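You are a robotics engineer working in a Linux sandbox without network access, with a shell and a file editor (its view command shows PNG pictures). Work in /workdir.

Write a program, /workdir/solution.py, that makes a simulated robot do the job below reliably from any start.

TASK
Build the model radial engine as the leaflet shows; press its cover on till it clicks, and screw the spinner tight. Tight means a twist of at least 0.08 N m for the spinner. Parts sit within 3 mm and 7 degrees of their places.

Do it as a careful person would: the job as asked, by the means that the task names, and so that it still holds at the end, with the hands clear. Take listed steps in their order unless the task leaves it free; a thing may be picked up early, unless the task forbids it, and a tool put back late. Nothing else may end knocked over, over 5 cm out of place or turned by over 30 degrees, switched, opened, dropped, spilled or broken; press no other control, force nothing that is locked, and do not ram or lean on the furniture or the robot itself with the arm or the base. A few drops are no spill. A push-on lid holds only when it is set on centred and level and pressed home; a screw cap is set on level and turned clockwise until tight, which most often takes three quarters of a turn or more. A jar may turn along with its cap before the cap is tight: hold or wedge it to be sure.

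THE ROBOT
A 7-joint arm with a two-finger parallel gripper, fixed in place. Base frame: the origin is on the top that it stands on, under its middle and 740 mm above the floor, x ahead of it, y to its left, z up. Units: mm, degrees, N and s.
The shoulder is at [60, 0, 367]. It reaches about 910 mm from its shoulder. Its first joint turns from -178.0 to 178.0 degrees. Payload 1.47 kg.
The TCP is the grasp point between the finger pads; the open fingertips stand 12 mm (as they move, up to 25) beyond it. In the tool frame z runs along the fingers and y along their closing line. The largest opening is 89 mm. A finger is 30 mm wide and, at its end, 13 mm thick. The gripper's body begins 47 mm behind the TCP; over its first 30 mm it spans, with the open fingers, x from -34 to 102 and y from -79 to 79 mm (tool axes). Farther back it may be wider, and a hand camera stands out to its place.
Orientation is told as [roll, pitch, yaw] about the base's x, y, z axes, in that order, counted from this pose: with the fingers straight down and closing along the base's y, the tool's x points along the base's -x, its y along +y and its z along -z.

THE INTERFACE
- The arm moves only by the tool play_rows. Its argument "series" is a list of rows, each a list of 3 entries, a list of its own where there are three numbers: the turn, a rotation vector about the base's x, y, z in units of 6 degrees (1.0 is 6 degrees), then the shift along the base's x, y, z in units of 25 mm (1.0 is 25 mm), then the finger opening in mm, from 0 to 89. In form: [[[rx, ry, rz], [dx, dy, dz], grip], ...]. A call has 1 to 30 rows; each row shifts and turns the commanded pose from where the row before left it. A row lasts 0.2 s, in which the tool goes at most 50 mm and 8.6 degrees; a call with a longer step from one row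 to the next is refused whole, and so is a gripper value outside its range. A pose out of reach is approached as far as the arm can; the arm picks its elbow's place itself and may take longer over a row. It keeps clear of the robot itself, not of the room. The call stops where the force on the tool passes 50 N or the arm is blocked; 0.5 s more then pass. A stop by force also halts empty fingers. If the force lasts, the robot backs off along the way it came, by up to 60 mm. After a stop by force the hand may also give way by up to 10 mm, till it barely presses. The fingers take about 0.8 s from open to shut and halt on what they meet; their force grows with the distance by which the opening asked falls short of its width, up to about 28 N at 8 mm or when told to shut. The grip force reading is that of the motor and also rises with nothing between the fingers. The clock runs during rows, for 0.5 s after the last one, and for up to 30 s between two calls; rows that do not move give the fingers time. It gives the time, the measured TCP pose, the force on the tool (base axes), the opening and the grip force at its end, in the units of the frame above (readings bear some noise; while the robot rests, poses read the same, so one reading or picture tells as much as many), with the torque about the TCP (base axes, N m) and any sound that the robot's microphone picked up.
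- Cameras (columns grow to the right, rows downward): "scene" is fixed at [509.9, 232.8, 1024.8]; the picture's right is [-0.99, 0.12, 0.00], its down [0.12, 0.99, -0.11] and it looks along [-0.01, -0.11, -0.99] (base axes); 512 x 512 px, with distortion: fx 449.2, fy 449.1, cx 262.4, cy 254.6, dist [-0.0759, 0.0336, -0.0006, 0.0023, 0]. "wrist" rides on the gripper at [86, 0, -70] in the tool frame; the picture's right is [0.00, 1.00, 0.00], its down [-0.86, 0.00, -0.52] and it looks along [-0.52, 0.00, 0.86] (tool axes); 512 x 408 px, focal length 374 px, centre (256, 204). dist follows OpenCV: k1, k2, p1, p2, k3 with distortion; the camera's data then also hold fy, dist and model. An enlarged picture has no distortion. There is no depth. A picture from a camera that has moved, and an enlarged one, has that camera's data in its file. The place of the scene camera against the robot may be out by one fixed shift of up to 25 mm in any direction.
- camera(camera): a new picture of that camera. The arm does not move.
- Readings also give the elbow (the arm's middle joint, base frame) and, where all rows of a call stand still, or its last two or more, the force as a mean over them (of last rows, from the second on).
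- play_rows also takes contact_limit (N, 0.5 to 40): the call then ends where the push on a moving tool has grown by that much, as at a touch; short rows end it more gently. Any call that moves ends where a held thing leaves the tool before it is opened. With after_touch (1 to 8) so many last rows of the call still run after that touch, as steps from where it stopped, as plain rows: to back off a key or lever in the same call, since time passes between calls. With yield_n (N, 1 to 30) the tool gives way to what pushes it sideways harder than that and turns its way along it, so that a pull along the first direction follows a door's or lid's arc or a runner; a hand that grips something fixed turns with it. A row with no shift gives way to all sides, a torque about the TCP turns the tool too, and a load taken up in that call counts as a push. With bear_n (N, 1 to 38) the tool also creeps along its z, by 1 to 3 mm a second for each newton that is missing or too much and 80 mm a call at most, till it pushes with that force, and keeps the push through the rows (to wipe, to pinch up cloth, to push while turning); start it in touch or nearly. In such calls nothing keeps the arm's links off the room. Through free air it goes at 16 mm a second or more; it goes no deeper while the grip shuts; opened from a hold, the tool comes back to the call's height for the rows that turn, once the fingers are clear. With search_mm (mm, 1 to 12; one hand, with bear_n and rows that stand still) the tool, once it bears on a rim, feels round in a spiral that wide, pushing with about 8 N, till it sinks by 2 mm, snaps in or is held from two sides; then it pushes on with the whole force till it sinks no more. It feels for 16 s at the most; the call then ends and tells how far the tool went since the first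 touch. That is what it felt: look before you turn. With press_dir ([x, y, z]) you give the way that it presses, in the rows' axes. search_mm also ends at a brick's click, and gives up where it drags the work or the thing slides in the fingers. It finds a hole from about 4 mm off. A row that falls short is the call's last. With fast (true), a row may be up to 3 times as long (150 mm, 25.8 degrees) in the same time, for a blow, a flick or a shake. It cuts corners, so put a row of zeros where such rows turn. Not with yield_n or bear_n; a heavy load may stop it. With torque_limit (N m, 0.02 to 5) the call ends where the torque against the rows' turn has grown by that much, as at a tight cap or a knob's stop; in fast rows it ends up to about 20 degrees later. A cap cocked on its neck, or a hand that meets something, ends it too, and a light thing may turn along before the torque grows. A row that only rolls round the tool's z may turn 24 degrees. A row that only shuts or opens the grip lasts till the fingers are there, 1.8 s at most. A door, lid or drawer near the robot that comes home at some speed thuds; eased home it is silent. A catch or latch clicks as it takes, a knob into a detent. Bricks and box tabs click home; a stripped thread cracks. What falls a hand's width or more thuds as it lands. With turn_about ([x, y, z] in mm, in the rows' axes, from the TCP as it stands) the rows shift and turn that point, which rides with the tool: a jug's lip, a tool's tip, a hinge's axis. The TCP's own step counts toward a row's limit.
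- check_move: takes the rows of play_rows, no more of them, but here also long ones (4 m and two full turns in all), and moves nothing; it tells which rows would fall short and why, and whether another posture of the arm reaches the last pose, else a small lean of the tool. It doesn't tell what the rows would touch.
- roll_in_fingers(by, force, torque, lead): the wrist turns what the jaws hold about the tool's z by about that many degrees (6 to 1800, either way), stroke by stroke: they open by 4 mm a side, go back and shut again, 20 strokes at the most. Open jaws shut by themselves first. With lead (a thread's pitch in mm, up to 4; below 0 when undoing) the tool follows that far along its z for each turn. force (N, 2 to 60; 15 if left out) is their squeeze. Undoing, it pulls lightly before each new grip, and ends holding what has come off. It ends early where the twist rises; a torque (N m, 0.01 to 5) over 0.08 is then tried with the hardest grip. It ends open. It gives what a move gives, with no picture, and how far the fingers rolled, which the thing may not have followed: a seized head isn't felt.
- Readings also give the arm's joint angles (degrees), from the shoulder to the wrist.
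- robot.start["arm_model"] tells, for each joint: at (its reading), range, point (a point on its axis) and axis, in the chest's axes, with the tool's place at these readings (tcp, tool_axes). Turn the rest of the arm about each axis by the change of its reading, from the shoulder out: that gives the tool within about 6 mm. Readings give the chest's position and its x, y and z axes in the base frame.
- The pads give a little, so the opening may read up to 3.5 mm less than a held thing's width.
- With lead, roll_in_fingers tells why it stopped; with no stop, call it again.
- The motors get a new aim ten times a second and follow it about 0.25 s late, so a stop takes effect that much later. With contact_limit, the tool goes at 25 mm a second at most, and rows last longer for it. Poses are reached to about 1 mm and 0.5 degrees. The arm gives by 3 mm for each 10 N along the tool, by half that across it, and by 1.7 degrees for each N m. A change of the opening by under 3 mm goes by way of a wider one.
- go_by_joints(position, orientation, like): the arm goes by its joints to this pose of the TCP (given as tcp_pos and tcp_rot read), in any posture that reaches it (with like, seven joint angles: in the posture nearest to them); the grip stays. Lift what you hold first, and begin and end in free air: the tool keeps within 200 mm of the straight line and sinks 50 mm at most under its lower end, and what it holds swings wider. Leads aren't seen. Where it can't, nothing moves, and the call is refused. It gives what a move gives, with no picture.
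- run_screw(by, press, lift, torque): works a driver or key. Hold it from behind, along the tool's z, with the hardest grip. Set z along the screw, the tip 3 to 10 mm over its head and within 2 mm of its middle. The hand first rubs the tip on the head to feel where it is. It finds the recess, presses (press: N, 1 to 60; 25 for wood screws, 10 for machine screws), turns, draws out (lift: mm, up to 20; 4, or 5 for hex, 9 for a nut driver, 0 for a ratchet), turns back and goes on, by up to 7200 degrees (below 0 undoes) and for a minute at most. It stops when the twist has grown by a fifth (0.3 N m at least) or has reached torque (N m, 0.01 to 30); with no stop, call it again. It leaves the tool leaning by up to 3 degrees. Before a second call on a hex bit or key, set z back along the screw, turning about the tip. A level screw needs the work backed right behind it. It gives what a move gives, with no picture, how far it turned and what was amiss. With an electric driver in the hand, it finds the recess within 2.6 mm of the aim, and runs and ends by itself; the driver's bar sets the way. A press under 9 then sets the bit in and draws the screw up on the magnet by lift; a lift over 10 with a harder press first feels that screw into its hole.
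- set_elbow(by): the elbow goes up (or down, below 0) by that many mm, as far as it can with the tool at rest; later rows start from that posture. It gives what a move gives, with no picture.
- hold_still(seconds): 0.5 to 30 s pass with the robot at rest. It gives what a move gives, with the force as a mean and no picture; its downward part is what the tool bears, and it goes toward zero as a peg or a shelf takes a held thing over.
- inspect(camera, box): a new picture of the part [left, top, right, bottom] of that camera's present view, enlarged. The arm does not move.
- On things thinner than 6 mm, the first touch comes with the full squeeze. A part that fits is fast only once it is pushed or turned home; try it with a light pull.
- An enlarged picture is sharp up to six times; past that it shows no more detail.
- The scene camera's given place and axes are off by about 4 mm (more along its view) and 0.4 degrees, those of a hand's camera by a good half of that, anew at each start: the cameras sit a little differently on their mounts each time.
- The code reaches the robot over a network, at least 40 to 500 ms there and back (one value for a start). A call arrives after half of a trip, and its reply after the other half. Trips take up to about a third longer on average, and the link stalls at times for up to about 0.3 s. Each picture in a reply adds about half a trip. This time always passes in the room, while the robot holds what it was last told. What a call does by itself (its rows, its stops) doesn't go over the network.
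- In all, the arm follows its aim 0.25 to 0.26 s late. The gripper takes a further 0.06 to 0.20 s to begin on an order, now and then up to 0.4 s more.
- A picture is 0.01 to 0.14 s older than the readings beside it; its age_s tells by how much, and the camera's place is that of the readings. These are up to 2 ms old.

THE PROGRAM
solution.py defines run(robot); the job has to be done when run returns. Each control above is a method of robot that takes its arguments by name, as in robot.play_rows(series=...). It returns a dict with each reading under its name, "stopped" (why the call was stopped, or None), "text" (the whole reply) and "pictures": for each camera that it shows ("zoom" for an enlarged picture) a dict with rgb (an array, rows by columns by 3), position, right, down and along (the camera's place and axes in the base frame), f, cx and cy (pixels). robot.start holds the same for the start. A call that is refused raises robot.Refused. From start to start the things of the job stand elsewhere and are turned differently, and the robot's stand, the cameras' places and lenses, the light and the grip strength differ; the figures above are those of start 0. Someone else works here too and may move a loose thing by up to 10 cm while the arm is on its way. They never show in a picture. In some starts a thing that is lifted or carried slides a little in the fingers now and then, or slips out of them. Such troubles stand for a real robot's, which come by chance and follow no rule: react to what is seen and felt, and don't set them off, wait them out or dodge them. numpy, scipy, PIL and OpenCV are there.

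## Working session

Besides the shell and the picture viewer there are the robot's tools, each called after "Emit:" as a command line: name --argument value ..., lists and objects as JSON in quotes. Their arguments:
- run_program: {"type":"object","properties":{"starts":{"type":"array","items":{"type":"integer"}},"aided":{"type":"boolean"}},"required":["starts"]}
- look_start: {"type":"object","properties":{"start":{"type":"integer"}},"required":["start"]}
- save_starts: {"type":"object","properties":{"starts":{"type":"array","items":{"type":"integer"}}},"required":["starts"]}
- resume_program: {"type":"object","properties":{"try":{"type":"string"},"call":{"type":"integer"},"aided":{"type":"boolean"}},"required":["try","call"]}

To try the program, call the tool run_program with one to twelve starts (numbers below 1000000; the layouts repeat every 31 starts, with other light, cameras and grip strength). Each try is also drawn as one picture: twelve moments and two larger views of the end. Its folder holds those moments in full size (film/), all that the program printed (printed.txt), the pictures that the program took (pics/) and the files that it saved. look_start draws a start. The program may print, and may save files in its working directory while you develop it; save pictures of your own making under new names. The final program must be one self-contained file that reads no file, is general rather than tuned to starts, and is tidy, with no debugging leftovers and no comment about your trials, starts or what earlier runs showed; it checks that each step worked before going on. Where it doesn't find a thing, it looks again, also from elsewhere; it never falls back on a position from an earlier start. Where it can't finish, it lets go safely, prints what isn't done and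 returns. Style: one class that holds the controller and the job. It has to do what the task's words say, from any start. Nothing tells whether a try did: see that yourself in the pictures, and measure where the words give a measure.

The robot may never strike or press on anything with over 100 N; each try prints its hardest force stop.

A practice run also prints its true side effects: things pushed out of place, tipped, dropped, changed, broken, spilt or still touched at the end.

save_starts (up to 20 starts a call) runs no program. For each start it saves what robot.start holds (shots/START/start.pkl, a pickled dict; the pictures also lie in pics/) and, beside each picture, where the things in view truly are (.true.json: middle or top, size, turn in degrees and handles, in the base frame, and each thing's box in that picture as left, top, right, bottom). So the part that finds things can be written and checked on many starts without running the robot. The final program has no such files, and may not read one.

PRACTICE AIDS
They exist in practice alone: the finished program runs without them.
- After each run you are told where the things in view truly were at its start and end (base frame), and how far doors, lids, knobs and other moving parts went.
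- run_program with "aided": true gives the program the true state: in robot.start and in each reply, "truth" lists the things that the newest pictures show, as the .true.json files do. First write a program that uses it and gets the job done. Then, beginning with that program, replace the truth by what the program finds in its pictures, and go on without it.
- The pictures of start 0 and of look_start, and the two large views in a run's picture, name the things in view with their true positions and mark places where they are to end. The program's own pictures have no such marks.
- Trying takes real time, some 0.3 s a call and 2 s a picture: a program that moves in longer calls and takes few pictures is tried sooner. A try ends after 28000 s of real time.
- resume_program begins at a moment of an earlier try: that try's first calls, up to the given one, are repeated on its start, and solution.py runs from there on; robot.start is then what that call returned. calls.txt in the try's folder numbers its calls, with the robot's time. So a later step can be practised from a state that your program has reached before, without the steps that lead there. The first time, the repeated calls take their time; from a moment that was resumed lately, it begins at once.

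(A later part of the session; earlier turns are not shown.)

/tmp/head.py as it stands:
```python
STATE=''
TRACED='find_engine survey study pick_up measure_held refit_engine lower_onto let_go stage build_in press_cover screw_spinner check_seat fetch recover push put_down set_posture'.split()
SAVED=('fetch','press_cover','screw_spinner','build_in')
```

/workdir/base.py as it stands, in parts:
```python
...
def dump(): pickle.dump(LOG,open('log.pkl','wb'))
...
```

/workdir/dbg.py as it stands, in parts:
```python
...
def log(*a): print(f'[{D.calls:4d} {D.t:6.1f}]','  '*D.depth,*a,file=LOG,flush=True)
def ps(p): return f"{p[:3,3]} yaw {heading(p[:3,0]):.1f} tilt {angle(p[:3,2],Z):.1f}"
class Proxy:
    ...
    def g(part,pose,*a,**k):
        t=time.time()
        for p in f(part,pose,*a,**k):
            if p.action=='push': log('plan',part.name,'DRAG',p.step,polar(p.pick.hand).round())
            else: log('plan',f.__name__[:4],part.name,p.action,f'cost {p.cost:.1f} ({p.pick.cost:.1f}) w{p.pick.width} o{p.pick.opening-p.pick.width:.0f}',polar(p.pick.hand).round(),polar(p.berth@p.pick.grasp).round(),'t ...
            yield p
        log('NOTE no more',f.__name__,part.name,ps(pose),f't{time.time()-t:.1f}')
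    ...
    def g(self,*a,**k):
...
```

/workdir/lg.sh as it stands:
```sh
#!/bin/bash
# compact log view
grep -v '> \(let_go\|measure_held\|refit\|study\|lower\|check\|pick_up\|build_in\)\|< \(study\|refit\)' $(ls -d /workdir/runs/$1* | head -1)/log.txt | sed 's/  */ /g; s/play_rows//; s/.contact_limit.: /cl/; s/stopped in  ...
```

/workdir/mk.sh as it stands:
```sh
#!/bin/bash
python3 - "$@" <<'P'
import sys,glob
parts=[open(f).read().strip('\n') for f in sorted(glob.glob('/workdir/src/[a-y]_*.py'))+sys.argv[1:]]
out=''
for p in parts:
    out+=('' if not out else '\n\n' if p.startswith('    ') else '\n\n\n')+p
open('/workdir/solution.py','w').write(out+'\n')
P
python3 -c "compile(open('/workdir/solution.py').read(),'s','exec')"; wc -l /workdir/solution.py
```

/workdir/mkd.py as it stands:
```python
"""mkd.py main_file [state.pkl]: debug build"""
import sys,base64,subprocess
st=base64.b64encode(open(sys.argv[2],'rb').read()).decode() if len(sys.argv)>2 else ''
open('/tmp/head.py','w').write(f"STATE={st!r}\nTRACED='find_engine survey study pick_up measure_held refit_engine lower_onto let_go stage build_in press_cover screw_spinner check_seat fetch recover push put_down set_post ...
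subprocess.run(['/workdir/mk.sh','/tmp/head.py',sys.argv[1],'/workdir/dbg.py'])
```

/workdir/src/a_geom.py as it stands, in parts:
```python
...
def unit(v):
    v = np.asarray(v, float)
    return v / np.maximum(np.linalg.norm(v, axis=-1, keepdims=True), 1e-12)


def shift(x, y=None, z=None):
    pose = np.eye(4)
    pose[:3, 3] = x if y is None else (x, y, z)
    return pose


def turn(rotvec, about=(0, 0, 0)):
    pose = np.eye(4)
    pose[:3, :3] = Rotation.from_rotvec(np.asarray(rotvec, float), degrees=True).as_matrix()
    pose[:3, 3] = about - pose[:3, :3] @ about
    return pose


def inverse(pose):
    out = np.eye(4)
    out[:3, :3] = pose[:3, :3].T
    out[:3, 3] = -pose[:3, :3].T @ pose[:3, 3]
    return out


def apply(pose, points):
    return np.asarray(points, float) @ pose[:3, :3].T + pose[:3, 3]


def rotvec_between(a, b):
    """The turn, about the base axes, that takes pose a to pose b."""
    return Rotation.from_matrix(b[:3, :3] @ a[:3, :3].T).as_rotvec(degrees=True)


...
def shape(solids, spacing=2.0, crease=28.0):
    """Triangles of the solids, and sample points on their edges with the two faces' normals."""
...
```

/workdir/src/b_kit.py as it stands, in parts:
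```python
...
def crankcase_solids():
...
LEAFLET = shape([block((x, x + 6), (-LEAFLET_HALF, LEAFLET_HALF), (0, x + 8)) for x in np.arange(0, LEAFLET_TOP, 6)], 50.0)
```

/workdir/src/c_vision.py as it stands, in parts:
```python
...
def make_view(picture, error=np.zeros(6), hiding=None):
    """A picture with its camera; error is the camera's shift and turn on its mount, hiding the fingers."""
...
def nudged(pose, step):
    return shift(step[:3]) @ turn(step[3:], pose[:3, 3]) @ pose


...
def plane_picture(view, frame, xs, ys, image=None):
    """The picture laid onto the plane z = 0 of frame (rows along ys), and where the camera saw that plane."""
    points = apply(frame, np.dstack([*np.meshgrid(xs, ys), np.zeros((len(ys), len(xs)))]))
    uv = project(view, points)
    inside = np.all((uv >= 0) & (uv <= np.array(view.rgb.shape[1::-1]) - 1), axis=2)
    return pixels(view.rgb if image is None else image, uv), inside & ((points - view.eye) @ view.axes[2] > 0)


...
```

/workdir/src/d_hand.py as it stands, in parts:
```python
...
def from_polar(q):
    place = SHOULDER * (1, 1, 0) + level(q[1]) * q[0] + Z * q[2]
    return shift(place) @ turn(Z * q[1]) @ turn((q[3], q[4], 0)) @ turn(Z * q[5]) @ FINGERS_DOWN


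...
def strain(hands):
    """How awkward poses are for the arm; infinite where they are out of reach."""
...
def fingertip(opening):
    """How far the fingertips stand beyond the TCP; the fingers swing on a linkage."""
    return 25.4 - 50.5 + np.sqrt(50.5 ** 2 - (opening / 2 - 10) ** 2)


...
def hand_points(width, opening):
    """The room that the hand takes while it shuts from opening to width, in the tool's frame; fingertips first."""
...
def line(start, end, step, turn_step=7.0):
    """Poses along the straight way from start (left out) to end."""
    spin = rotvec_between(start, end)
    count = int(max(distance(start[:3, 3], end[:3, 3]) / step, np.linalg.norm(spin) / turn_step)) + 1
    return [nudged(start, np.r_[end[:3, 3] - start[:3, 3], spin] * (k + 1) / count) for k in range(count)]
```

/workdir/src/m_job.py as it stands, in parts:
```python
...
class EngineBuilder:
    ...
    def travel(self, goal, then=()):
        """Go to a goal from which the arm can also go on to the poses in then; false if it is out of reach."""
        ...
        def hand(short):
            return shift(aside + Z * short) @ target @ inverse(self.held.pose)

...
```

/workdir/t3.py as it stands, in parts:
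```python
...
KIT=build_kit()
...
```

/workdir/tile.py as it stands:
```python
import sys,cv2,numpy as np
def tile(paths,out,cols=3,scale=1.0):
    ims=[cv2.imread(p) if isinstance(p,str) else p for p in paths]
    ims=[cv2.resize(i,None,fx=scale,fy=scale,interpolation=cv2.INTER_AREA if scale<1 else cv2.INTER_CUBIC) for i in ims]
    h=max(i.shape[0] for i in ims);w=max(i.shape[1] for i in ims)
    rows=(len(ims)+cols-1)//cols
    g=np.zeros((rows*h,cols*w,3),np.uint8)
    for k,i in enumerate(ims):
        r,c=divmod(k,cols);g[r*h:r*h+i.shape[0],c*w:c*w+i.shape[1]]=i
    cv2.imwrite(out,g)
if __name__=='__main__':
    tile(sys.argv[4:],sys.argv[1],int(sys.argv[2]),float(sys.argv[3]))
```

View /tmp/a.png

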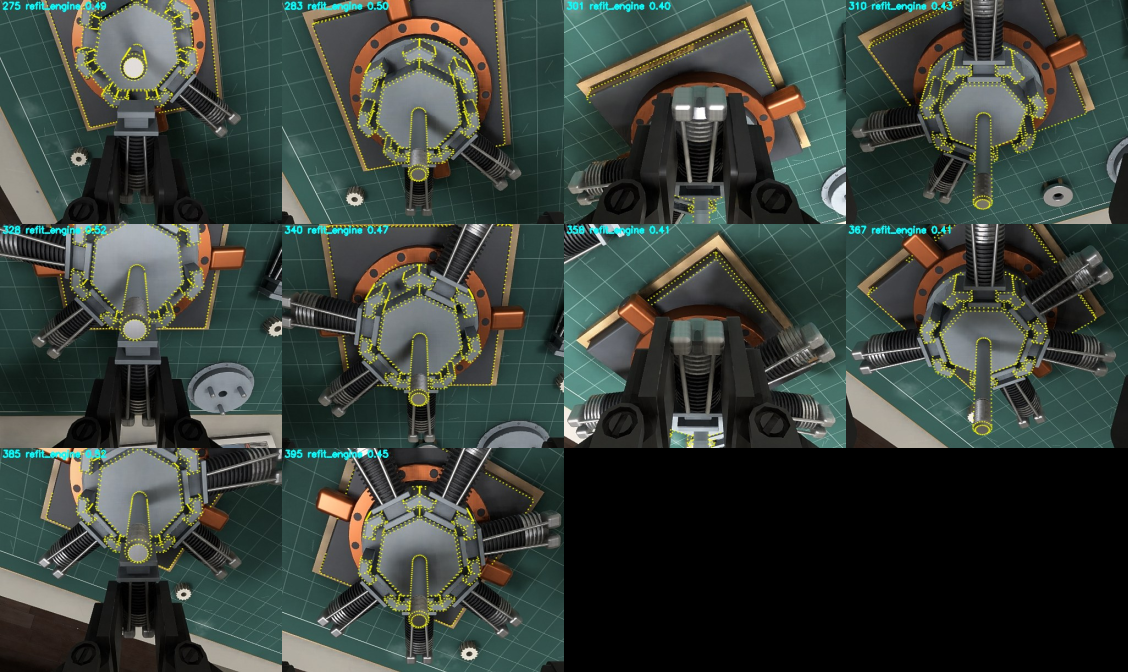

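```bash
cd /workdir && R=runs/030_start98; ls $R/pics | grep zoom.png | awk -F_ '$1>=0' | wc -l; python3 - <<'E'
import re
L=open('/workdir/runs/030_start98/calls.txt').read().split('\n')
print('\n'.join(l[:100] for l in L[198:212]))
E
ls $R/pics | grep zoom.png | sed -n 30,60p | tr '\n' ' '
```

```text
186
199 337.0 s check_move
200 340.4 s play_rows
201 340.5 s inspect
202 340.6 s inspect
203 340.9 s check_move
204 342.8 s play_rows
205 342.9 s inspect
206 343.0 s inspect
207 343.3 s check_move
208 345.5 s play_rows
209 345.6 s inspect
210 345.7 s inspect
211 364.4 s check_move
212 367.6 s play_rows
132_zoom.png 135_zoom.png 138_zoom.png 145_zoom.png 153_zoom.png 154_zoom.png 165_zoom.png 166_zoom.png 179_zoom.png 180_zoom.png 192_zoom.png 193_zoom.png 197_zoom.png 200_zoom.png 204_zoom.png 211_zoom.png 219_zoom.png 222_zoom.png 226_zoom.png 232_zoom.png 233_zoom.png 236_zoom.png 237_zoom.png 241_zoom.png 242_zoom.png 246_zoom.png 249_zoom.png 252_zoom.png 259_zoom.png 260_zoom.png 263_zoom.png 
```

```bash
cd /workdir && R=runs/030_start98; python3 tile.py /tmp/a.png 4 0.6 $R/pics/{179,180,200,219,222,226,236,237}_zoom.png;  python3 tile.py /tmp/b.png 4 0.5 $R/film/0[1-4]*.png; ls $R/film | head -6
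```

```text
00_0s.png
01_41s.png
02_103s.png
03_135s.png
04_194s.png
05_277s.png
```

View /tmp/a.png

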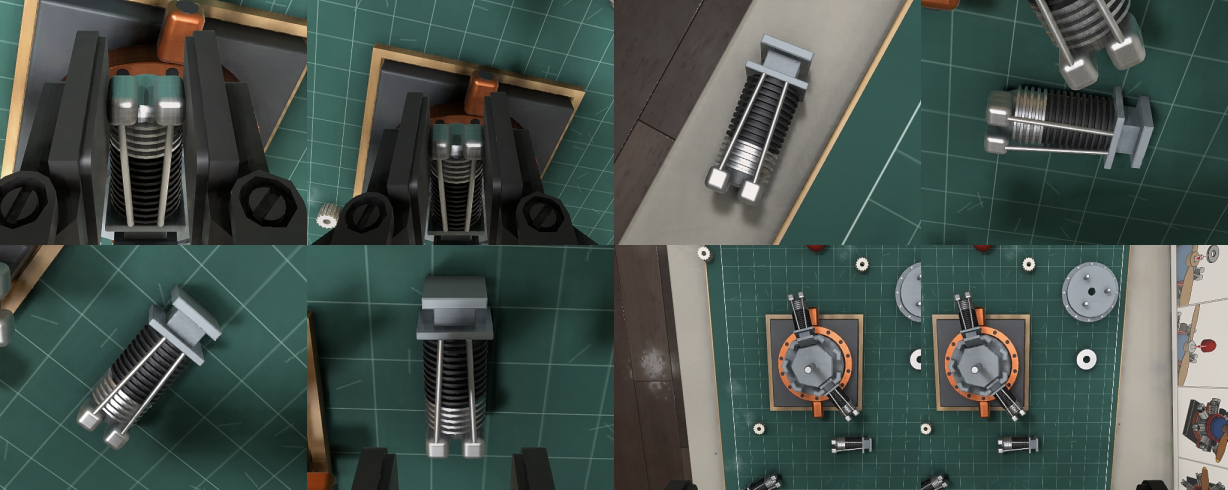

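```bash
cd /workdir && R=runs/030_start98; L=($(ls $R/pics | grep zoom.png | awk -F_ '$1>242 && $1<330')); echo ${L[@]}; python3 tile.py /tmp/a.png 4 0.6 $R/pics/${L[7]} $R/pics/${L[16]} $R/ov0195_*.jpg $R/ov0219_*.jpg 2>&1 | tail -1; ./lg.sh 030_start98 190 | awk -F'[][ ]+' '$2>=210 && $2<=275' | grep -v 'fit\|^\[[0-9 .]*\] ign' | cut -c1-175;  ./lg.sh 030_start98 190 | awk -F'[][ ]+' '$2>=465 && $2<=472' | grep -v 'fit\|^\[[0-9 .]*\] ign' | cut -c1-175; ./lg.sh 030_start99 190 | awk -F'[][ ]+' '$2>=205 && $2<=211' | grep -v 'fit\|^\[[0-9 .]*\] ign' | cut -c1-175; ./lg.sh 030_start105 190 | awk -F'[][ ]+' '$2>=530 && $2<=538' | grep -v 'fit\|^\[[0-9 .]*\] ign' | cut -c1-175
```

```text
246_zoom.png 249_zoom.png 252_zoom.png 259_zoom.png 260_zoom.png 263_zoom.png 264_zoom.png 267_zoom.png 268_zoom.png 272_zoom.png 275_zoom.png 278_zoom.png 285_zoom.png 286_zoom.png 289_zoom.png 290_zoom.png 293_zoom.png 294_zoom.png 298_zoom.png 301_zoom.png 304_zoom.png 311_zoom.png 312_zoom.png 321_zoom.png 322_zoom.png 325_zoom.png 328_zoom.png
[216 370.7] locate cylinder [413.03 72.01 10.01] yaw 91.6 tilt 0.7 m 0.39 off [0.39 0.5 1.05] sunk 0.28 green 0.04
[216 370.7] plan plan cylinder seat cost 1.6 (1.2) w19.9 o6 [361. 12. 38. 1. 1. 79.] [468. 21. 74. 0. -0. 94.] tcp [5. 0. 28.4] t0.4
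[216 370.7] plan plan cylinder seat cost 1.6 (1.5) w19.9 o6 [362. 13. 38. 1. 1. 79.] [424. 18. 73. 0. -0. 149.] tcp [8. 0. 28.4] t0.4
[216 370.7] plan plan cylinder seat cost 1.8 (1.4) w19.9 o6 [361. 12. 40. 1. 1. 79.] [468. 21. 75. 0. -0. 94.] tcp [5. 0. 29.9] t0.4
[216 370.7] plan plan cylinder seat cost 1.9 (1.7) w19.9 o6 [362. 13. 40. 1. 1. 79.] [424. 18. 75. 0. -0. 149.] tcp [8. 0. 29.9] t0.4
[216 370.7] plan plan cylinder seat cost 1.9 (1.8) w19.9 o6 [363. 13. 38. 1. 1. 78.] [421. 18. 73. 0. -0. 149.] tcp [12. 0. 28.4] t0.4
[221 380.2]  9 {cl6} | STOP6 p [412.8, 85.2, 49.3] F [-1.1, -0.7, 1.0] w 25.9 
[221 380.2] !! pick_up RuntimeError('the fingers met something at the cylinder') w 25.9 [412.8, 85.2, 49.3]
[221 380.2] > recover
[222 382.6] > survey
[240 416.6] locate cylinder [413.16 71.87 10.42] yaw 91.8 tilt 0.4 m 0.39 off [-0.21 0.24 0.7] sunk -0.3 green 0.04
[240 416.6] plan plan cylinder seat cost 1.6 (1.2) w19.9 o6 [361. 12. 39. 0. 0. 79.] [468. 21. 74. 0. -0. 94.] tcp [5. 0. 28.4] t0.7
[240 416.6] plan plan cylinder seat cost 1.6 (1.5) w19.9 o6 [362. 13. 39. 0. 0. 79.] [424. 18. 73. 0. -0. 149.] tcp [8. 0. 28.4] t0.7
[240 416.6] plan plan cylinder seat cost 1.8 (1.4) w19.9 o6 [361. 12. 40. 0. 0. 79.] [468. 21. 75. 0. -0. 94.] tcp [5. 0. 29.9] t0.7
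[240 416.6] plan plan cylinder seat cost 1.9 (1.7) w19.9 o6 [362. 13. 40. 0. 0. 79.] [424. 18. 75. 0. -0. 149.] tcp [8. 0. 29.9] t0.7
[240 416.6] plan plan cylinder seat cost 1.9 (1.8) w19.9 o6 [363. 13. 39. 0. 0. 78.] [421. 18. 73. 0. -0. 149.] tcp [12. 0. 28.4] t0.8
[240 416.6] plan plan cylinder seat cost 2.0 (1.5) w19.9 o6 [361. 12. 39. 0. 0. 259.] [468. 21. 74. 0. -0. 274.] tcp [5. 0. 28.4] t1.1
[245 429.1]  10 {cl6} | STOP6 p [413.9, 75.3, 49.9] F [-0.7, 0.1, 1.0] w 25.7 
[245 429.1] !! pick_up RuntimeError('the fingers met something at the cylinder') w 25.7 [413.9, 75.3, 49.9]
[245 429.1] > recover
[246 431.2] > survey
[264 465.0] locate cylinder [412.99 72.01 9.67] yaw 91.7 tilt 0.7 m 0.40 off [-0.42 -0.32 0.29] sunk 0.63 green 0.04
[264 465.0] plan plan cylinder seat cost 1.6 (1.2) w19.9 o6 [361. 12. 38. 1. 0. 79.] [468. 21. 74. 0. -0. 94.] tcp [5. 0. 28.4] t0.7
[264 465.0] plan plan cylinder seat cost 1.6 (1.5) w19.9 o6 [362. 13. 38. 1. 0. 79.] [424. 18. 73. 0. -0. 149.] tcp [8. 0. 28.4] t0.7
[264 465.0] plan plan cylinder seat cost 1.8 (1.4) w19.9 o6 [361. 12. 40. 1. 0. 79.] [468. 21. 75. 0. -0. 94.] tcp [5. 0. 29.9] t0.7
[264 465.0] plan plan cylinder seat cost 1.9 (1.7) w19.9 o6 [362. 13. 40. 1. 0. 79.] [424. 18. 75. 0. -0. 149.] tcp [8. 0. 29.9] t0.7
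[264 465.0] plan plan cylinder seat cost 1.9 (1.8) w19.9 o6 [363. 13. 38. 1. 0. 78.] [421. 18. 73. 0. -0. 149.] tcp [12. 0. 28.4] t0.7
[264 465.0] plan plan cylinder seat cost 2.0 (1.5) w19.9 o6 [361. 12. 38. 1. 0. 259.] [468. 21. 74. 0. -0. 274.] tcp [5. 0. 28.4] t0.9
[264 465.0] plan plan cylinder seat cost 2.0 (1.8) w19.9 o6 [362. 13. 38. 1. 0. 259.] [515. 20. 74. 0. -0. 225.] tcp [8. -0. 28.4] t0.9
[264 465.0] plan plan cylinder seat cost 2.1 (1.7) w19.9 o6 [361. 12. 41. 1. 0. 79.] [468. 21. 77. 0. -0. 94.] tcp [5. 0. 31.4] t0.9
[264 465.0] plan plan cylinder seat cost 2.1 (2.0) w19.9 o6 [362. 13. 41. 1. 0. 79.] [424. 18. 76. 0. -0. 149.] tcp [8. 0. 31.4] t0.9
[264 465.0] plan plan cylinder seat cost 2.2 (2.0) w19.9 o6 [363. 13. 40. 1. 0. 78.] [421. 18. 75. 0. -0. 149.] tcp [12. 0. 29.9] t0.9
[264 465.0] plan plan cylinder seat cost 2.2 (1.5) w19.9 o6 [361. 12. 38. 1. 0. 80.] [429. 18. 73. 0. -0. 149.] tcp [2. 0. 28.4] t0.9
[264 465.0] plan plan cylinder seat cost 2.2 (1.7) w19.9 o6 [361. 12. 40. 1. 0. 259.] [468. 21. 75. 0. -0. 274.] tcp [5. 0. 29.9] t0.9
[264 465.0] plan plan cylinder seat cost 2.3 (2.0) w19.9 o6 [362. 13. 40. 1. 0. 259.] [515. 20. 75. 0. -0. 225.] tcp [8. -0. 29.9] t1.0
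[264 465.0] plan plan cylinder seat cost 2.3 (1.9) w19.9 o6 [363. 13. 39. -9. 2. 78.] [421. 18. 74. -5. -9. 149.] tcp [11.4 0. 29.1] t1.1
[271 478.9] picked w 20.1 [30 13 -12 148 -16 24 121]
[467 749.3] go_by_joints 0 | p [429.9, 194.9, 340.5] F [-0.5, -0.6, 0.2] w 24.5 
[472 756.0]  8 {cl6} | STOP5 p [429.2, 194.4, 46.1] F [-0.2, -0.6, 0.4] w 24.5 
[472 756.0] !! pick_up RuntimeError('the fingers met something at the small gear') w 24.5 [429.2, 194.4, 46.1]
[472 756.0] > recover
[206 337.8] locate cylinder [344.21 115.4 9.38] yaw -10.7 tilt 0.3 m 0.39 off [0.47 -0.57 -0.19] sunk 0.65 green 0.02
[206 337.8] plan plan cylinder seat cost 0.9 (0.8) w19.9 o11 [314. 21. 38. -0. 0. 148.] [472. 35. 74. 0. -0. 209.] tcp [8. -0. 28.4] t0.5
[211 349.4]  9 {cl6} | STOP6 p [352.1, 113.9, 47.5] F [-0.3, -1.3, 1.5] w 30.7 
[211 349.4] !! pick_up RuntimeError('the fingers met something at the cylinder') w 30.7 [352.1, 113.9, 47.5]
[211 349.4] > recover
[533 814.9] locate large gear [508.04 -119.57 6.09] yaw 0.4 tilt 39.0 m 0.47 off [-0.44 -0.34 -0.51] sunk -0.36 green 0.0
[533 814.9] plan plan large gear seat cost 3.8 (1.4) w18.9 o11 [467. -16. 32. 18. 5. 287.] [474. 9. 114. -7. 19. 201.] tcp [-8.1 0. 27.2] t2.4
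[538 827.9]  8 {cl6} | STOP4 p [507.3, -135.1, 44.9] F [0.3, -0.1, -0.7] w 30.0 
[538 827.9] !! pick_up RuntimeError('the fingers met something at the large gear') w 30.0 [507.3, -135.1, 44.9]
[538 827.9] > recover
```

View /tmp/a.png

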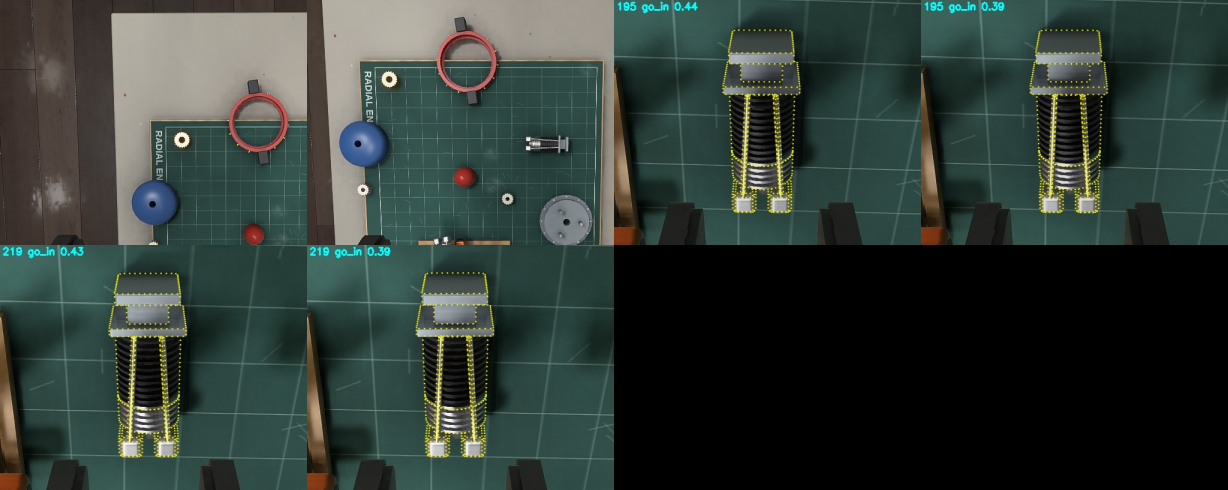

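```bash
cd /workdir && cat > p.py <<'E'
from t3 import *
def near(run,call,p,pol):
    f=[f for f in sorted(glob.glob(f'runs/{run}/state*.pkl')) if int(f[-8:-4])<=call][-1]; st=pickle.load(open(f,'rb')); E=st['s']['engine']
    h=from_polar(pol); h[:3,3]=p; print(run,call,f[-13:])
    things=[('case',E,shape(crankcase_solids(),1.0)),('leaf',st['s']['leaflet'],LEAFLET)]+[('B'+d['part'],E@d['pose'],KIT[d['part']].model) for d in st['built']]+[(d['part'],d['pose'],KIT[d['part']].model) for d in st['loose']]
    for n,P,m in things:
        x,y,z=apply(inverse(h)@P,m.points).T; k=(abs(x)<19)&(abs(y)<85)&(z<fingertip(W)+1)
        if k.any():
            t=abs(y[k])-W/2; d=fingertip(W)-z[k]; i=np.argsort(t-0.4*d)[:1]; print('   ',n,'thick',t[i],'behind tip',d[i],'x',x[k][i])
for W,a in ((25.5,('030_start98',197,(413.2,75.9,49.8),(361,12,38,0,0,79))),(24.5,('030_start98',472,(429.2,194.4,46.1),None)),(30.7,('030_start99',211,(352.1,113.9,47.5),(314,21,38,0,0,148))),(30,('030_start105',538,(507.3,-135.1,44.9),(467,-16,32,18,5,287)))):
    if a[3] is None:
        l=[l for l in open('runs/030_start98/log.txt') if 'plan plan small' in l and 440<int(l[1:5])<472][-1]; print(l[:170]); import re; a=(*a[:3],[float(v) for v in re.findall(r'-?\d+\.',l.split('[')[2])])
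    near(*a)
E
python3 p.py; grep -h -B1 "fingers met" runs/030_start99/log.txt | cut -c1-250
```

```text
030_start98 197 state0166.pkl
    case thick [39.41] behind tip [1.52] x [11.33]
    Bexhaust ring thick [55.28] behind tip [13.22] x [-18.95]
    Bcylinder thick [28.04] behind tip [40.82] x [-1.69]
    cylinder thick [-12.6] behind tip [4.86] x [18.66]
[ 464  740.0]    plan plan small gear seat cost 1.2 (0.3) w14.1 o11 [418.  28.  37.   0.   0. 168.] [469.  12. 103.  -0.  -0. 243.] tcp [ 5.  0. 27.] t1.3

030_start98 472 state0458.pkl
    case thick [54.09] behind tip [5.25] x [18.82]
    Bexhaust ring thick [60.97] behind tip [16.25] x [5.18]
    Bcylinder thick [39.58] behind tip [44.54] x [3.28]
    Bignition ring thick [64.58] behind tip [58.65] x [17.36]
    small gear thick [-12.23] behind tip [-0.57] x [8.48]
030_start99 211 state0200.pkl
    case thick [37.88] behind tip [3.61] x [3.4]
    Bexhaust ring thick [65.1] behind tip [15.31] x [18.7]
    Bcylinder thick [36.96] behind tip [42.91] x [2.68]
    cylinder thick [-14.9] behind tip [6.61] x [1.58]
030_start105 538 state0527.pkl
[ 211  349.4]      play_rows 9 {'contact_limit': 6} | stopped in row 6: the force on the tool  p [352.1, 113.9, 47.5] F [-0.3, -1.3, 1.5] w 30.7 
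[ 211  349.4]      !! pick_up RuntimeError('the fingers met something at the cylinder') w 30.7 [352.1, 113.9, 47.5]
```

```bash
cd /workdir && ./lg.sh 030_start99 210 | awk -F'[][ ]+' '$2>=278 && $2<=340' | grep -v 'fit\|^\[[0-9 .]*\] ign\|!! rec' | cut -c1-200; cat >> p.py <<'E'
st=pickle.load(open('runs/030_start105/state0527.pkl','rb')); h=from_polar((467,-16,32,18,5,287)); h[:3,3]=(507.3,-135.1,44.9); L=st['s']['leaflet']; print(ps(L))
P=hand_points(30,30); Q=apply(inverse(L)@h,P); g=Q[:,2]-Q[:,0]; g[abs(Q[:,1])>214]=999
for i in np.argsort(g)[:4]: print(P[i],Q[i])
E
python3 p.py | tail -5
```

```text
[278 457.2] SEAT [0.08 0.05 0.99] yaw -0.0 tilt 1.6 [0.42, 0.42, 0.27, 0.22]
[278 457.2] > fetch cylinder
[284 464.4] locate cylinder [203.32 114.14 9.9] yaw -42.4 tilt 0.5 m 0.31 off [0.22 -0.25 0.05] sunk 0.25 green 0.06
[284 464.4] plan plan cylinder seat cost 5.3 (4.3) w19.9 o11 [187. 34. 40. 9. 3. 284.] [449. 23. 75. 9. 5. 298.] tcp [15.6 0. 29.9] t1.4
[288 476.9]  24 {cl6} | stopped in row 1: the arm was blocked (f p [234.2, 87.1, 172.1] F [-0.5, 0.7, 0.4] w 31.2 the forearm leant on something, up to 193 N hardest press of base, trunk or arm so far
[288 476.9] !! pick_up RuntimeError('the arm was stopped (stopped in row 1: the arm was blocked (forearm on something outside); the commanded pose is now the measured one)') w 31.2 [234.2, 87.1, 172.1
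[288 476.9] > recover
[289 477.7] > survey
[307 512.7] locate cylinder [203.3 114.22 10.06] yaw -42.4 tilt 0.4 m 0.32 off [-0.04 -0.21 -0.13] sunk 0.06 green 0.05
[307 512.7] plan plan cylinder seat cost 5.4 (4.4) w19.9 o11 [187. 34. 40. 10. 3. 284.] [449. 23. 75. 9. 5. 298.] tcp [15.6 0. 29.9] t2.0
[307 512.7] plan plan cylinder seat cost 5.4 (4.7) w19.9 o11 [187. 34. 40. 10. 3. 104.] [449. 23. 75. 9. 5. 118.] tcp [15.6 -0. 29.9] t2.0
[311 524.6]  24 {cl6} | stopped in row 1: the arm was blocked (f p [234.3, 86.6, 172.9] F [-0.2, 0.0, 0.8] w 30.9 the forearm leant on something, up to 150 N hardest press of base, trunk or arm so far
[311 524.6] !! pick_up RuntimeError('the arm was stopped (stopped in row 1: the arm was blocked (forearm on something outside); the commanded pose is now the measured one)') w 30.9 [234.3, 86.6, 172.9
[311 524.6] > recover
[312 525.4] > survey
[314 527.7]  8 {} | stopped in row 2: the arm was blocked (f p [231.4, 92.8, 185.6] F [0.0, 0.0, 0.7] w 88.7 the forearm leant on something, up to 94 N hardest press of base, trunk or arm so far: 192 
[314 527.7] !! survey RuntimeError('the arm was stopped (stopped in row 2: the arm was blocked (forearm on something outside); the commanded pose is now the measured one)') w 88.7 [231.4, 92.8, 185.6]
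[314 527.7] > recover
[314 527.7] > survey
[316 530.1]  8 {} | stopped in row 3: the arm was blocked (f p [240.1, 105.9, 216.4] F [0.3, 0.4, -0.3] w 88.7 the forearm leant on something, up to 62 N hardest press of base, trunk or arm so far: 19
[316 530.1] !! survey RuntimeError('the arm was stopped (stopped in row 3: the arm was blocked (forearm on something outside); the commanded pose is now the measured one)') w 88.7 [240.1, 105.9, 216.4
[316 530.1] > recover
[316 530.1] > survey
[334 564.2] locate cylinder [203.24 114.14 10.13] yaw -42.5 tilt 0.2 m 0.32 off [0.15 -0.08 0.26] sunk -0.07 green 0.05
[334 564.2] plan plan cylinder seat cost 5.1 (4.1) w19.9 o11 [186. 34. 39. 10. 3. 284.] [449. 23. 73. 9. 5. 298.] tcp [15.3 0. 28.4] t1.5
[334 564.2] plan plan cylinder seat cost 5.2 (4.4) w19.9 o11 [186. 34. 39. 10. 3. 104.] [449. 23. 73. 9. 5. 118.] tcp [15.3 -0. 28.4] t1.5
[334 564.2] plan plan cylinder seat cost 5.4 (4.4) w19.9 o11 [186. 34. 40. 10. 3. 284.] [449. 23. 75. 9. 5. 298.] tcp [15.6 0. 29.9] t1.5
[334 564.2] plan plan cylinder seat cost 5.4 (4.7) w19.9 o11 [186. 34. 40. 10. 3. 104.] [449. 23. 75. 9. 5. 118.] tcp [15.6 -0. 29.9] t1.5
[334 564.2] plan plan cylinder seat cost 5.7 (4.7) w19.9 o11 [186. 34. 41. 10. 3. 284.] [449. 23. 76. 9. 5. 298.] tcp [15.9 0. 31.3] t1.5
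[334 564.2] plan plan cylinder seat cost 5.7 (5.0) w19.9 o11 [186. 34. 41. 10. 3. 104.] [449. 23. 76. 9. 5. 118.] tcp [15.9 -0. 31.3] t1.5
[334 564.2] plan plan cylinder seat cost 6.4 (3.8) w19.9 o11 [186. 35. 40. 19. 5. 103.] [447. 24. 75. 18. 9. 118.] tcp [12.3 -0. 30.1] t1.5
[ 532.61 -146.49    0.01] yaw -90.89 tilt 0.00
[-15.   -28.    25.15] [ -3.96 -53.04  16.03]
[-15.   -25.    25.15] [ -4.06 -50.04  16.06]
[-15.   -22.    25.15] [ -4.15 -47.04  16.08]
[-15.   -19.    25.15] [ -4.25 -44.05  16.11]
```

View /workdir/runs/030_start99/film/04_194s.png

```text
The path /workdir/runs/030_start99/film/04_194s.png does not exist. Please provide a valid path.
```

```bash
cd /workdir && cat > p.py <<'E'
from dev import *
ims=[]
for s in (6,8,13,2,12,5):
    st=pickle.load(open(f'shots/{s}/start.pkl','rb')); v=make_view(st['pictures']['scene']); xs=np.arange(-450,1150,4.); ys=np.arange(600,-700,-4.)
    flat,ins=plane_picture(v,np.eye(4),xs,ys); im=(flat*ins[...,None])[:,:,::-1].copy()
    for y in (0,-200,-400): cv2.line(im,(0,int((600-y)/4)),(30,int((600-y)/4)),(0,255,255),1); cv2.putText(im,str(y),(32,int((600-y)/4)+4),0,.4,(0,255,255),1)
    cv2.circle(im,(450//4,150),3,(0,0,255),-1); cv2.putText(im,str(s),(5,20),0,.7,(255,255,0),2); ims.append(im)
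cv2.imwrite('/tmp/a.png',np.vstack([np.hstack(ims[:3]),np.hstack(ims[3:])]))
print(st.keys()); print(st['arm_model'])
E
python3 p.py | cut -c1-1800
```

```text
dict_keys(['stopped', 'text', 't', 'tcp_pos', 'tcp_rot', 'ft_force', 'wrist_torque', 'width', 'gripper_force', 'joint angles', 'elbow', 'chest position', 'chest axes', 'pictures', 'arm_model'])
{'at': [13.21, 5.37, 21.22, 118.08, -2.32, 56.93, -144.4], 'range': [[-175.0, 175.0], [-116.0, 118.0], [-175.0, 175.0], [-3.0, 181.0], [-175.0, 175.0], [-95.0, 178.0], [-175.0, 175.0]], 'point': [[60.0, 0.0, 0.0], [60.0, 0.0, 0.0], [86.7, 6.3, 291.8], [129.8, 35.9, 287.2], [399.3, 225.1, 165.2], [399.3, 225.1, 165.2], [461.1, 269.3, 68.2]], 'axis': [[0.0, 0.0, 1.0], [-0.2285, 0.9735, 0.0], [0.0911, 0.0214, 0.9956], [-0.5638, 0.8252, 0.0338], [0.6814, 0.4879, -0.5456], [-0.5822, 0.813, -0.0001], [0.0001, 0.0, -1.0]], 'slides': [False, False, False, False, False, False, False], 'tcp': [461.1, 269.3, -81.6], 'tool_axes': [[-1.0, -0.0001, -0.0001], [-0.0001, 1.0, 0.0], [0.0001, 0.0, -1.0]]}
```

View /tmp/a.png

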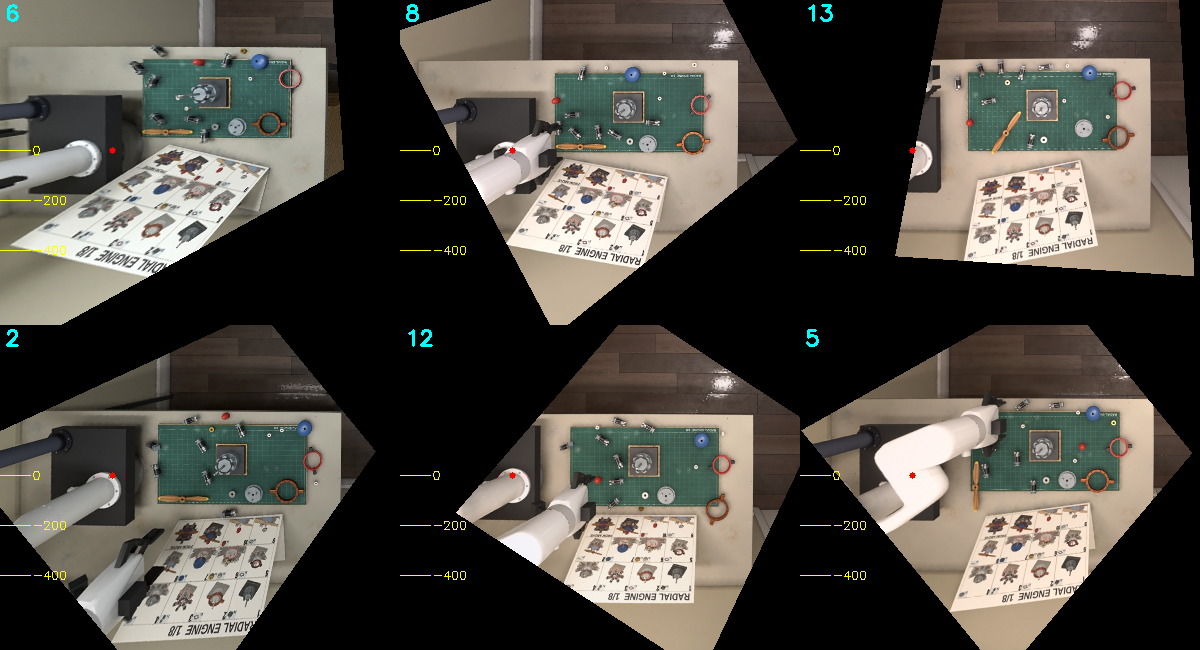

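```bash
cd /workdir
cat > main4.py <<'E'
def main(j):
    rng=np.random.default_rng(int(abs(j.hand[0,3])*10)); data=[]
    j.engine=j.mat=shift(470,70,10)@turn(Z*-90); j.leaflet=j.engine@shift(215,0,-10)
    play=j.robot.r.play_rows
    def rec(**k):
        a=j.reply; r=play(**k); data.append(dict(q0=a['joint angles'],e0=a['elbow'],aim=j.aim.copy(),rows=k['series'],q1=r['joint angles'],e1=r['elbow'],p=r['tcp_pos'],rot=r['tcp_rot'],t=r['t']-a['t'],stop=r['stopped'],text=r['text'][-200:])); return r
    class P:
        def __getattr__(s,n): return rec if n=='play_rows' else getattr(R,n)
    R=j.robot; j.robot=P()
    for k in range(70):
        near=rng.random()<0.4
        q=[rng.uniform(170,260) if near else rng.uniform(260,650),rng.uniform(5,55) if near else rng.uniform(0,35),rng.uniform(170,260),rng.normal()*10,rng.normal()*12+10*near,rng.uniform(50,310)]
        g=from_polar(q)
        if strain(g)==np.inf: continue
        try:
            ok=j.travel(g)
            if k%10==0: j.play([j.aim]*15)
            if k==3: print(R.check_move(series=[[[0,0,1],[1,0,0],50]])['text'], j.reply['text'])
        except Exception as e: print(e)
    pickle.dump(dict(data=data,model=R.start['arm_model'],chest=R.start['chest position']),open('ik.pkl','wb'))
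E
python3 mkd.py main4.py
```

```text
1721 /workdir/solution.py
```

Emit:
run_program --starts '[2]'

```text
start 2: the program ran to its end; ended at 362 s after 156 calls; force stops 0; side effects: none; picture: runs/031_start2/film.png
truly, at the start (base frame, mm): exhaust ring middle [692.0, -53.0, 16.0], turned 180.0 degrees; finned cylinder middle [379.0, 3.0, 21.0], turned -67.0 degrees; finned cylinder middle [179.0, 26.0, 21.0], turned 100.0 degrees; finned cylinder middle [356.0, 126.0, 21.0], turned -55.0 degrees; finned cylinder middle [509.0, 188.0, 21.0], turned -65.0 degrees; finned cylinder middle [159.0, 122.0, 17.0], turned 163.0 degrees; finned cylinder middle [307.0, 223.0, 11.0], turned 19.0 degrees; finned cylinder middle [462.0, -146.0, 11.0], turned 8.0 degrees; ignition ring middle [794.0, 65.0, 12.0], turned -80.0 degrees; large gear middle [393.0, 188.0, 15.0], turned 86.0 degrees; small gear middle [670.0, 187.0, 15.0], turned 55.0 degrees; small gear middle [807.0, -27.0, 5.0], turned 170.0 degrees; small gear middle [620.0, 168.0, 15.0], turned -7.0 degrees; gear housing middle [761.0, 196.0, 19.0], turned -38.0 degrees; propeller middle [280.0, -87.0, 16.0], turned 180.0 degrees; hub plate middle [476.0, -65.0, 19.0], turned 180.0 degrees
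truly, at the end (base frame, mm): exhaust ring middle [692.0, -53.0, 16.0], turned 180.0 degrees; finned cylinder middle [379.0, 3.0, 21.0], turned -67.0 degrees; finned cylinder middle [356.0, 126.0, 21.0], turned -55.0 degrees; finned cylinder middle [509.0, 188.0, 21.0], turned -65.0 degrees; finned cylinder middle [159.0, 122.0, 17.0], turned 163.0 degrees; finned cylinder middle [307.0, 223.0, 11.0], turned 19.0 degrees; finned cylinder middle [462.0, -146.0, 11.0], turned 8.0 degrees; ignition ring middle [794.0, 65.0, 12.0], turned -80.0 degrees; large gear middle [393.0, 188.0, 15.0], turned 86.0 degrees; small gear middle [670.0, 187.0, 15.0], turned 55.0 degrees; small gear middle [807.0, -27.0, 5.0], turned 170.0 degrees; small gear middle [620.0, 168.0, 15.0], turned -7.0 degrees; gear housing middle [761.0, 196.0, 19.0], turned -38.0 degrees; propeller middle [280.0, -87.0, 16.0], turned 180.0 degrees; hub plate middle [476.0, -65.0, 19.0], turned 180.0 degrees; crankcase cover middle [558.0, -67.0, 21.0], turned 180.0 degrees
every row is in reach t: 34.3
tcp_pos: [575.0, 7.4, 244.5]
tcp_rot: [-5.3, 2.8, 163.1]
ft_force: [0.2, -0.3, 0.3]
wrist_torque: [0.02, 0.01, -0.03]
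width: 89.0
gripper_force: 0.0
joint angles: [-28.9, 12.7, 29.5, 118.6, -2.8, 46.0, 18.4]
elbow: [167.0, -27.7, 640.6]
joints allow a turn about the tool's z of: [160.0, -230.0]
chest position: [0.1, 0.0, 366.9]
chest axes: [[1.0, 0.0, 0.0], [0.0, 1.0, 0.0], [0.0, 0.0, 1.0]]
built 0 robot t 161.0 real 252 calls 71
```

```bash
cd /workdir && cat > ik.py <<'E'
from dev import *
import sys
D=pickle.load(open('runs/031_start2/ik.pkl','rb')); M=D['model']; C=np.array(D['chest']); data=D['data']
AT=np.array(M['at']); PT=np.array(M['point'])+C; AX=unit(np.array(M['axis'])); T0=shift(np.array(M['tcp'])+C); T0[:3,:3]=np.array(M['tool_axes']).T; RG=np.array(M['range'])
def fk(q):
    T=np.eye(4); P=[];A=[]
    for k in range(7):
        P.append(apply(T,PT[k])); A.append(T[:3,:3]@AX[k]); T=T@turn(AX[k]*(q[k]-AT[k]),PT[k])
    return T@T0,np.array(P),np.array(A)
def track(q,poses,W=np.ones(7),rest=None,g=0,sub=1):
    q=np.array(q,float)
    for p in poses:
        for it in range(3):
            T,P,A=fk(q); J=np.vstack([np.cross(A,T[:3,3]-P).T/1000,A.T]); e=np.r_[(p-T)[:3,3]/1000,np.radians(rotvec_between(T,p))]
            Ji=(W[:,None]*J.T)@np.linalg.inv((J*W)@J.T+1e-6*np.eye(6)); q+=np.degrees(Ji@e)
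            if it==0 and g: q+=(np.eye(7)-Ji@J)@(rest(q)*g)
    return q
def poses_of(d,start):
    out=[start]
    for r in d['rows']: out.append(nudged(out[-1],np.r_[np.array(r[1])*25,np.array(r[0])*6]))
    return out[1:]
if __name__=='__main__':
    for d in data[:26]:
        T,P,A=fk(d['q1']); q=track(d['q0'],poses_of(d,fk(d['q0'])[0]))
        print(len(d['rows']),np.round(d['q0']).astype(int),np.round(d['q1']).astype(int),'err',np.round(q-d['q1']).astype(int)[[0,2,4]],'elb',np.round(d['e1']).astype(int),(P[3]-d['e1']).round(),np.abs(T[:3,3]-d['p']).max().round(1))
E
python3 ik.py | cut -c1-170
```

```text
1 [  73  -42  -62  132  -38   75 -150] [  73  -42  -62  132  -38   75 -150] err [0 0 0] elb [  52 -186  599] [0. 1. 1.] 0.3
2 [  73  -42  -62  132  -38   75 -150] [  72  -42  -60  130  -37   77 -151] err [0 0 0] elb [  50 -183  601] [-0. -1. -0.] 0.2
8 [  34  -22   -2  136   -1   66 -128] [  33  -44   -2  175   -1   46 -128] err [ 1 -1 -1] elb [-77 -87 617] [ 0. -2. -2.] 0.4
15 [  33  -44   -2  175   -1   46 -128] [  33  -44   -2  175   -1   46 -128] err [0 0 0] elb [-80 -89 617] [ 4. -1. -2.] 0.3
30 [  33  -44   -2  175   -1   46 -128] [-18 -39  55 154  20  82  72] err [0 0 0] elb [-80  91 615] [ 2. -1. -1.] 0.3
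5 [-18 -39  55 154  20  82  72] [-25 -41  61 152  22  86  90] err [ 1 -1  0] elb [-80 114 605] [ 0.  1. -2.] 0.4
17 [-25 -41  61 152  22  86  90] [  9 -30  48 164  18  55   8] err [0 1 1] elb [-60  20 636] [-0. -0.  2.] 0.1
14 [  9 -30  48 164  18  55   8] [-29  13  30 119  -3  46  18] err [-1  1  0] elb [167 -28 641] [ 1. -2.  2.] 0.5
11 [-29  13  30 119  -3  46  18] [ 10  60  32  49 -13  90  24] err [-1  1  0] elb [327  78 476] [-1. -1. -2.] 0.9
13 [ 10  60  32  49 -13  90  24] [-43  18  57 114 -18  64 -68] err [ 3 -3  1] elb [179 -51 635] [-2.  1.  1.] 0.2
19 [-43  18  57 114 -18  64 -68] [-21   7  43 127  -9  50  59] err [-3  3 -1] elb [141   8 657] [ 2. -2. -4.] 0.5
8 [-21   7  43 127  -9  50  59] [-14 -24  40 162   9  49  14] err [0 0 0] elb [-14  51 650] [2. 1. 1.] 0.2
12 [-14 -24  40 162   9  49  14] [ -7  33  41 109 -29  43  -1] err [-1  1 -1] elb [256  12 592] [-1. -1. -0.] 0.5
12 [ -7  33  41 109 -29  43  -1] [ -6 -47  40 165  42  68 -70] err [-2  2  2] elb [-124   53  596] [ 0. -2. -0.] 0.3
27 [ -6 -47  40 165  42  68 -70] [-50 -48  52 154  37  85  82] err [-10   7   7] elb [-35 179 586] [-0. -1.  0.] 0.2
15 [-50 -48  52 154  37  85  82] [-50 -48  52 154  37  85  81] err [0 0 0] elb [-35 179 586] [-0. -1.  0.] 0.2
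10 [-50 -48  52 154  37  85  81] [-114  -34  118  107   21   70   45] err [-2  3 -3] elb [176 148 600] [ 0.  0. -2.] 0.4
1 [-114  -34  118  107   21   70   45] [-113  -31  116  106   18   73   46] err [0 0 1] elb [170 141 606] [-1. -2.  0.] 0.7
4 [-113  -31  116  106   18   73   46] [-96 -10 102 112  10  66  52] err [0 0 0] elb [116  50 653] [1. 3. 1.] 0.4
5 [ 25 -12   2 128   1  64  24] [ 24  -8   0 138  10  48  15] err [0 0 0] elb [ 72   5 667] [ 0. -0. -3.] 0.7
13 [ 24  -8   0 138  10  48  15] [ 11   3  -7 138 -13  31  87] err [ 0 -1  1] elb [126   6 656] [1. 1. 1.] 0.3
9 [ 11   3  -7 138 -13  31  87] [ 28 -23   2 160 -18  42  70] err [-2  3  1] elb [  3 -29 657] [-2. -1. -0.] 0.2
14 [ 28 -23   2 160 -18  42  70] [ 40 -14 -12 161 -26  28 -10] err [ 1 -1 -1] elb [ 51 -17 663] [ 1. -4.  1.] 0.5
25 [ 40 -14 -12 161 -26  28 -10] [ 19  -3 -12 137  10  36 107] err [ 3 -3  0] elb [ 98   3 663] [-1. -1. -0.] 0.4
11 [ 19  -3 -12 137  10  36 107] [ 37 -47  -7 176   8  47  97] err [-3  4  4] elb [ -77 -113  604] [-1.  1.  2.] 0.4
17 [ 37 -47  -7 176   8  47  97] [ 61 -26 -17 154 -10  69  15] err [0 0 0] elb [ 34 -79 651] [ 0. -1.  2.] 0.3
```

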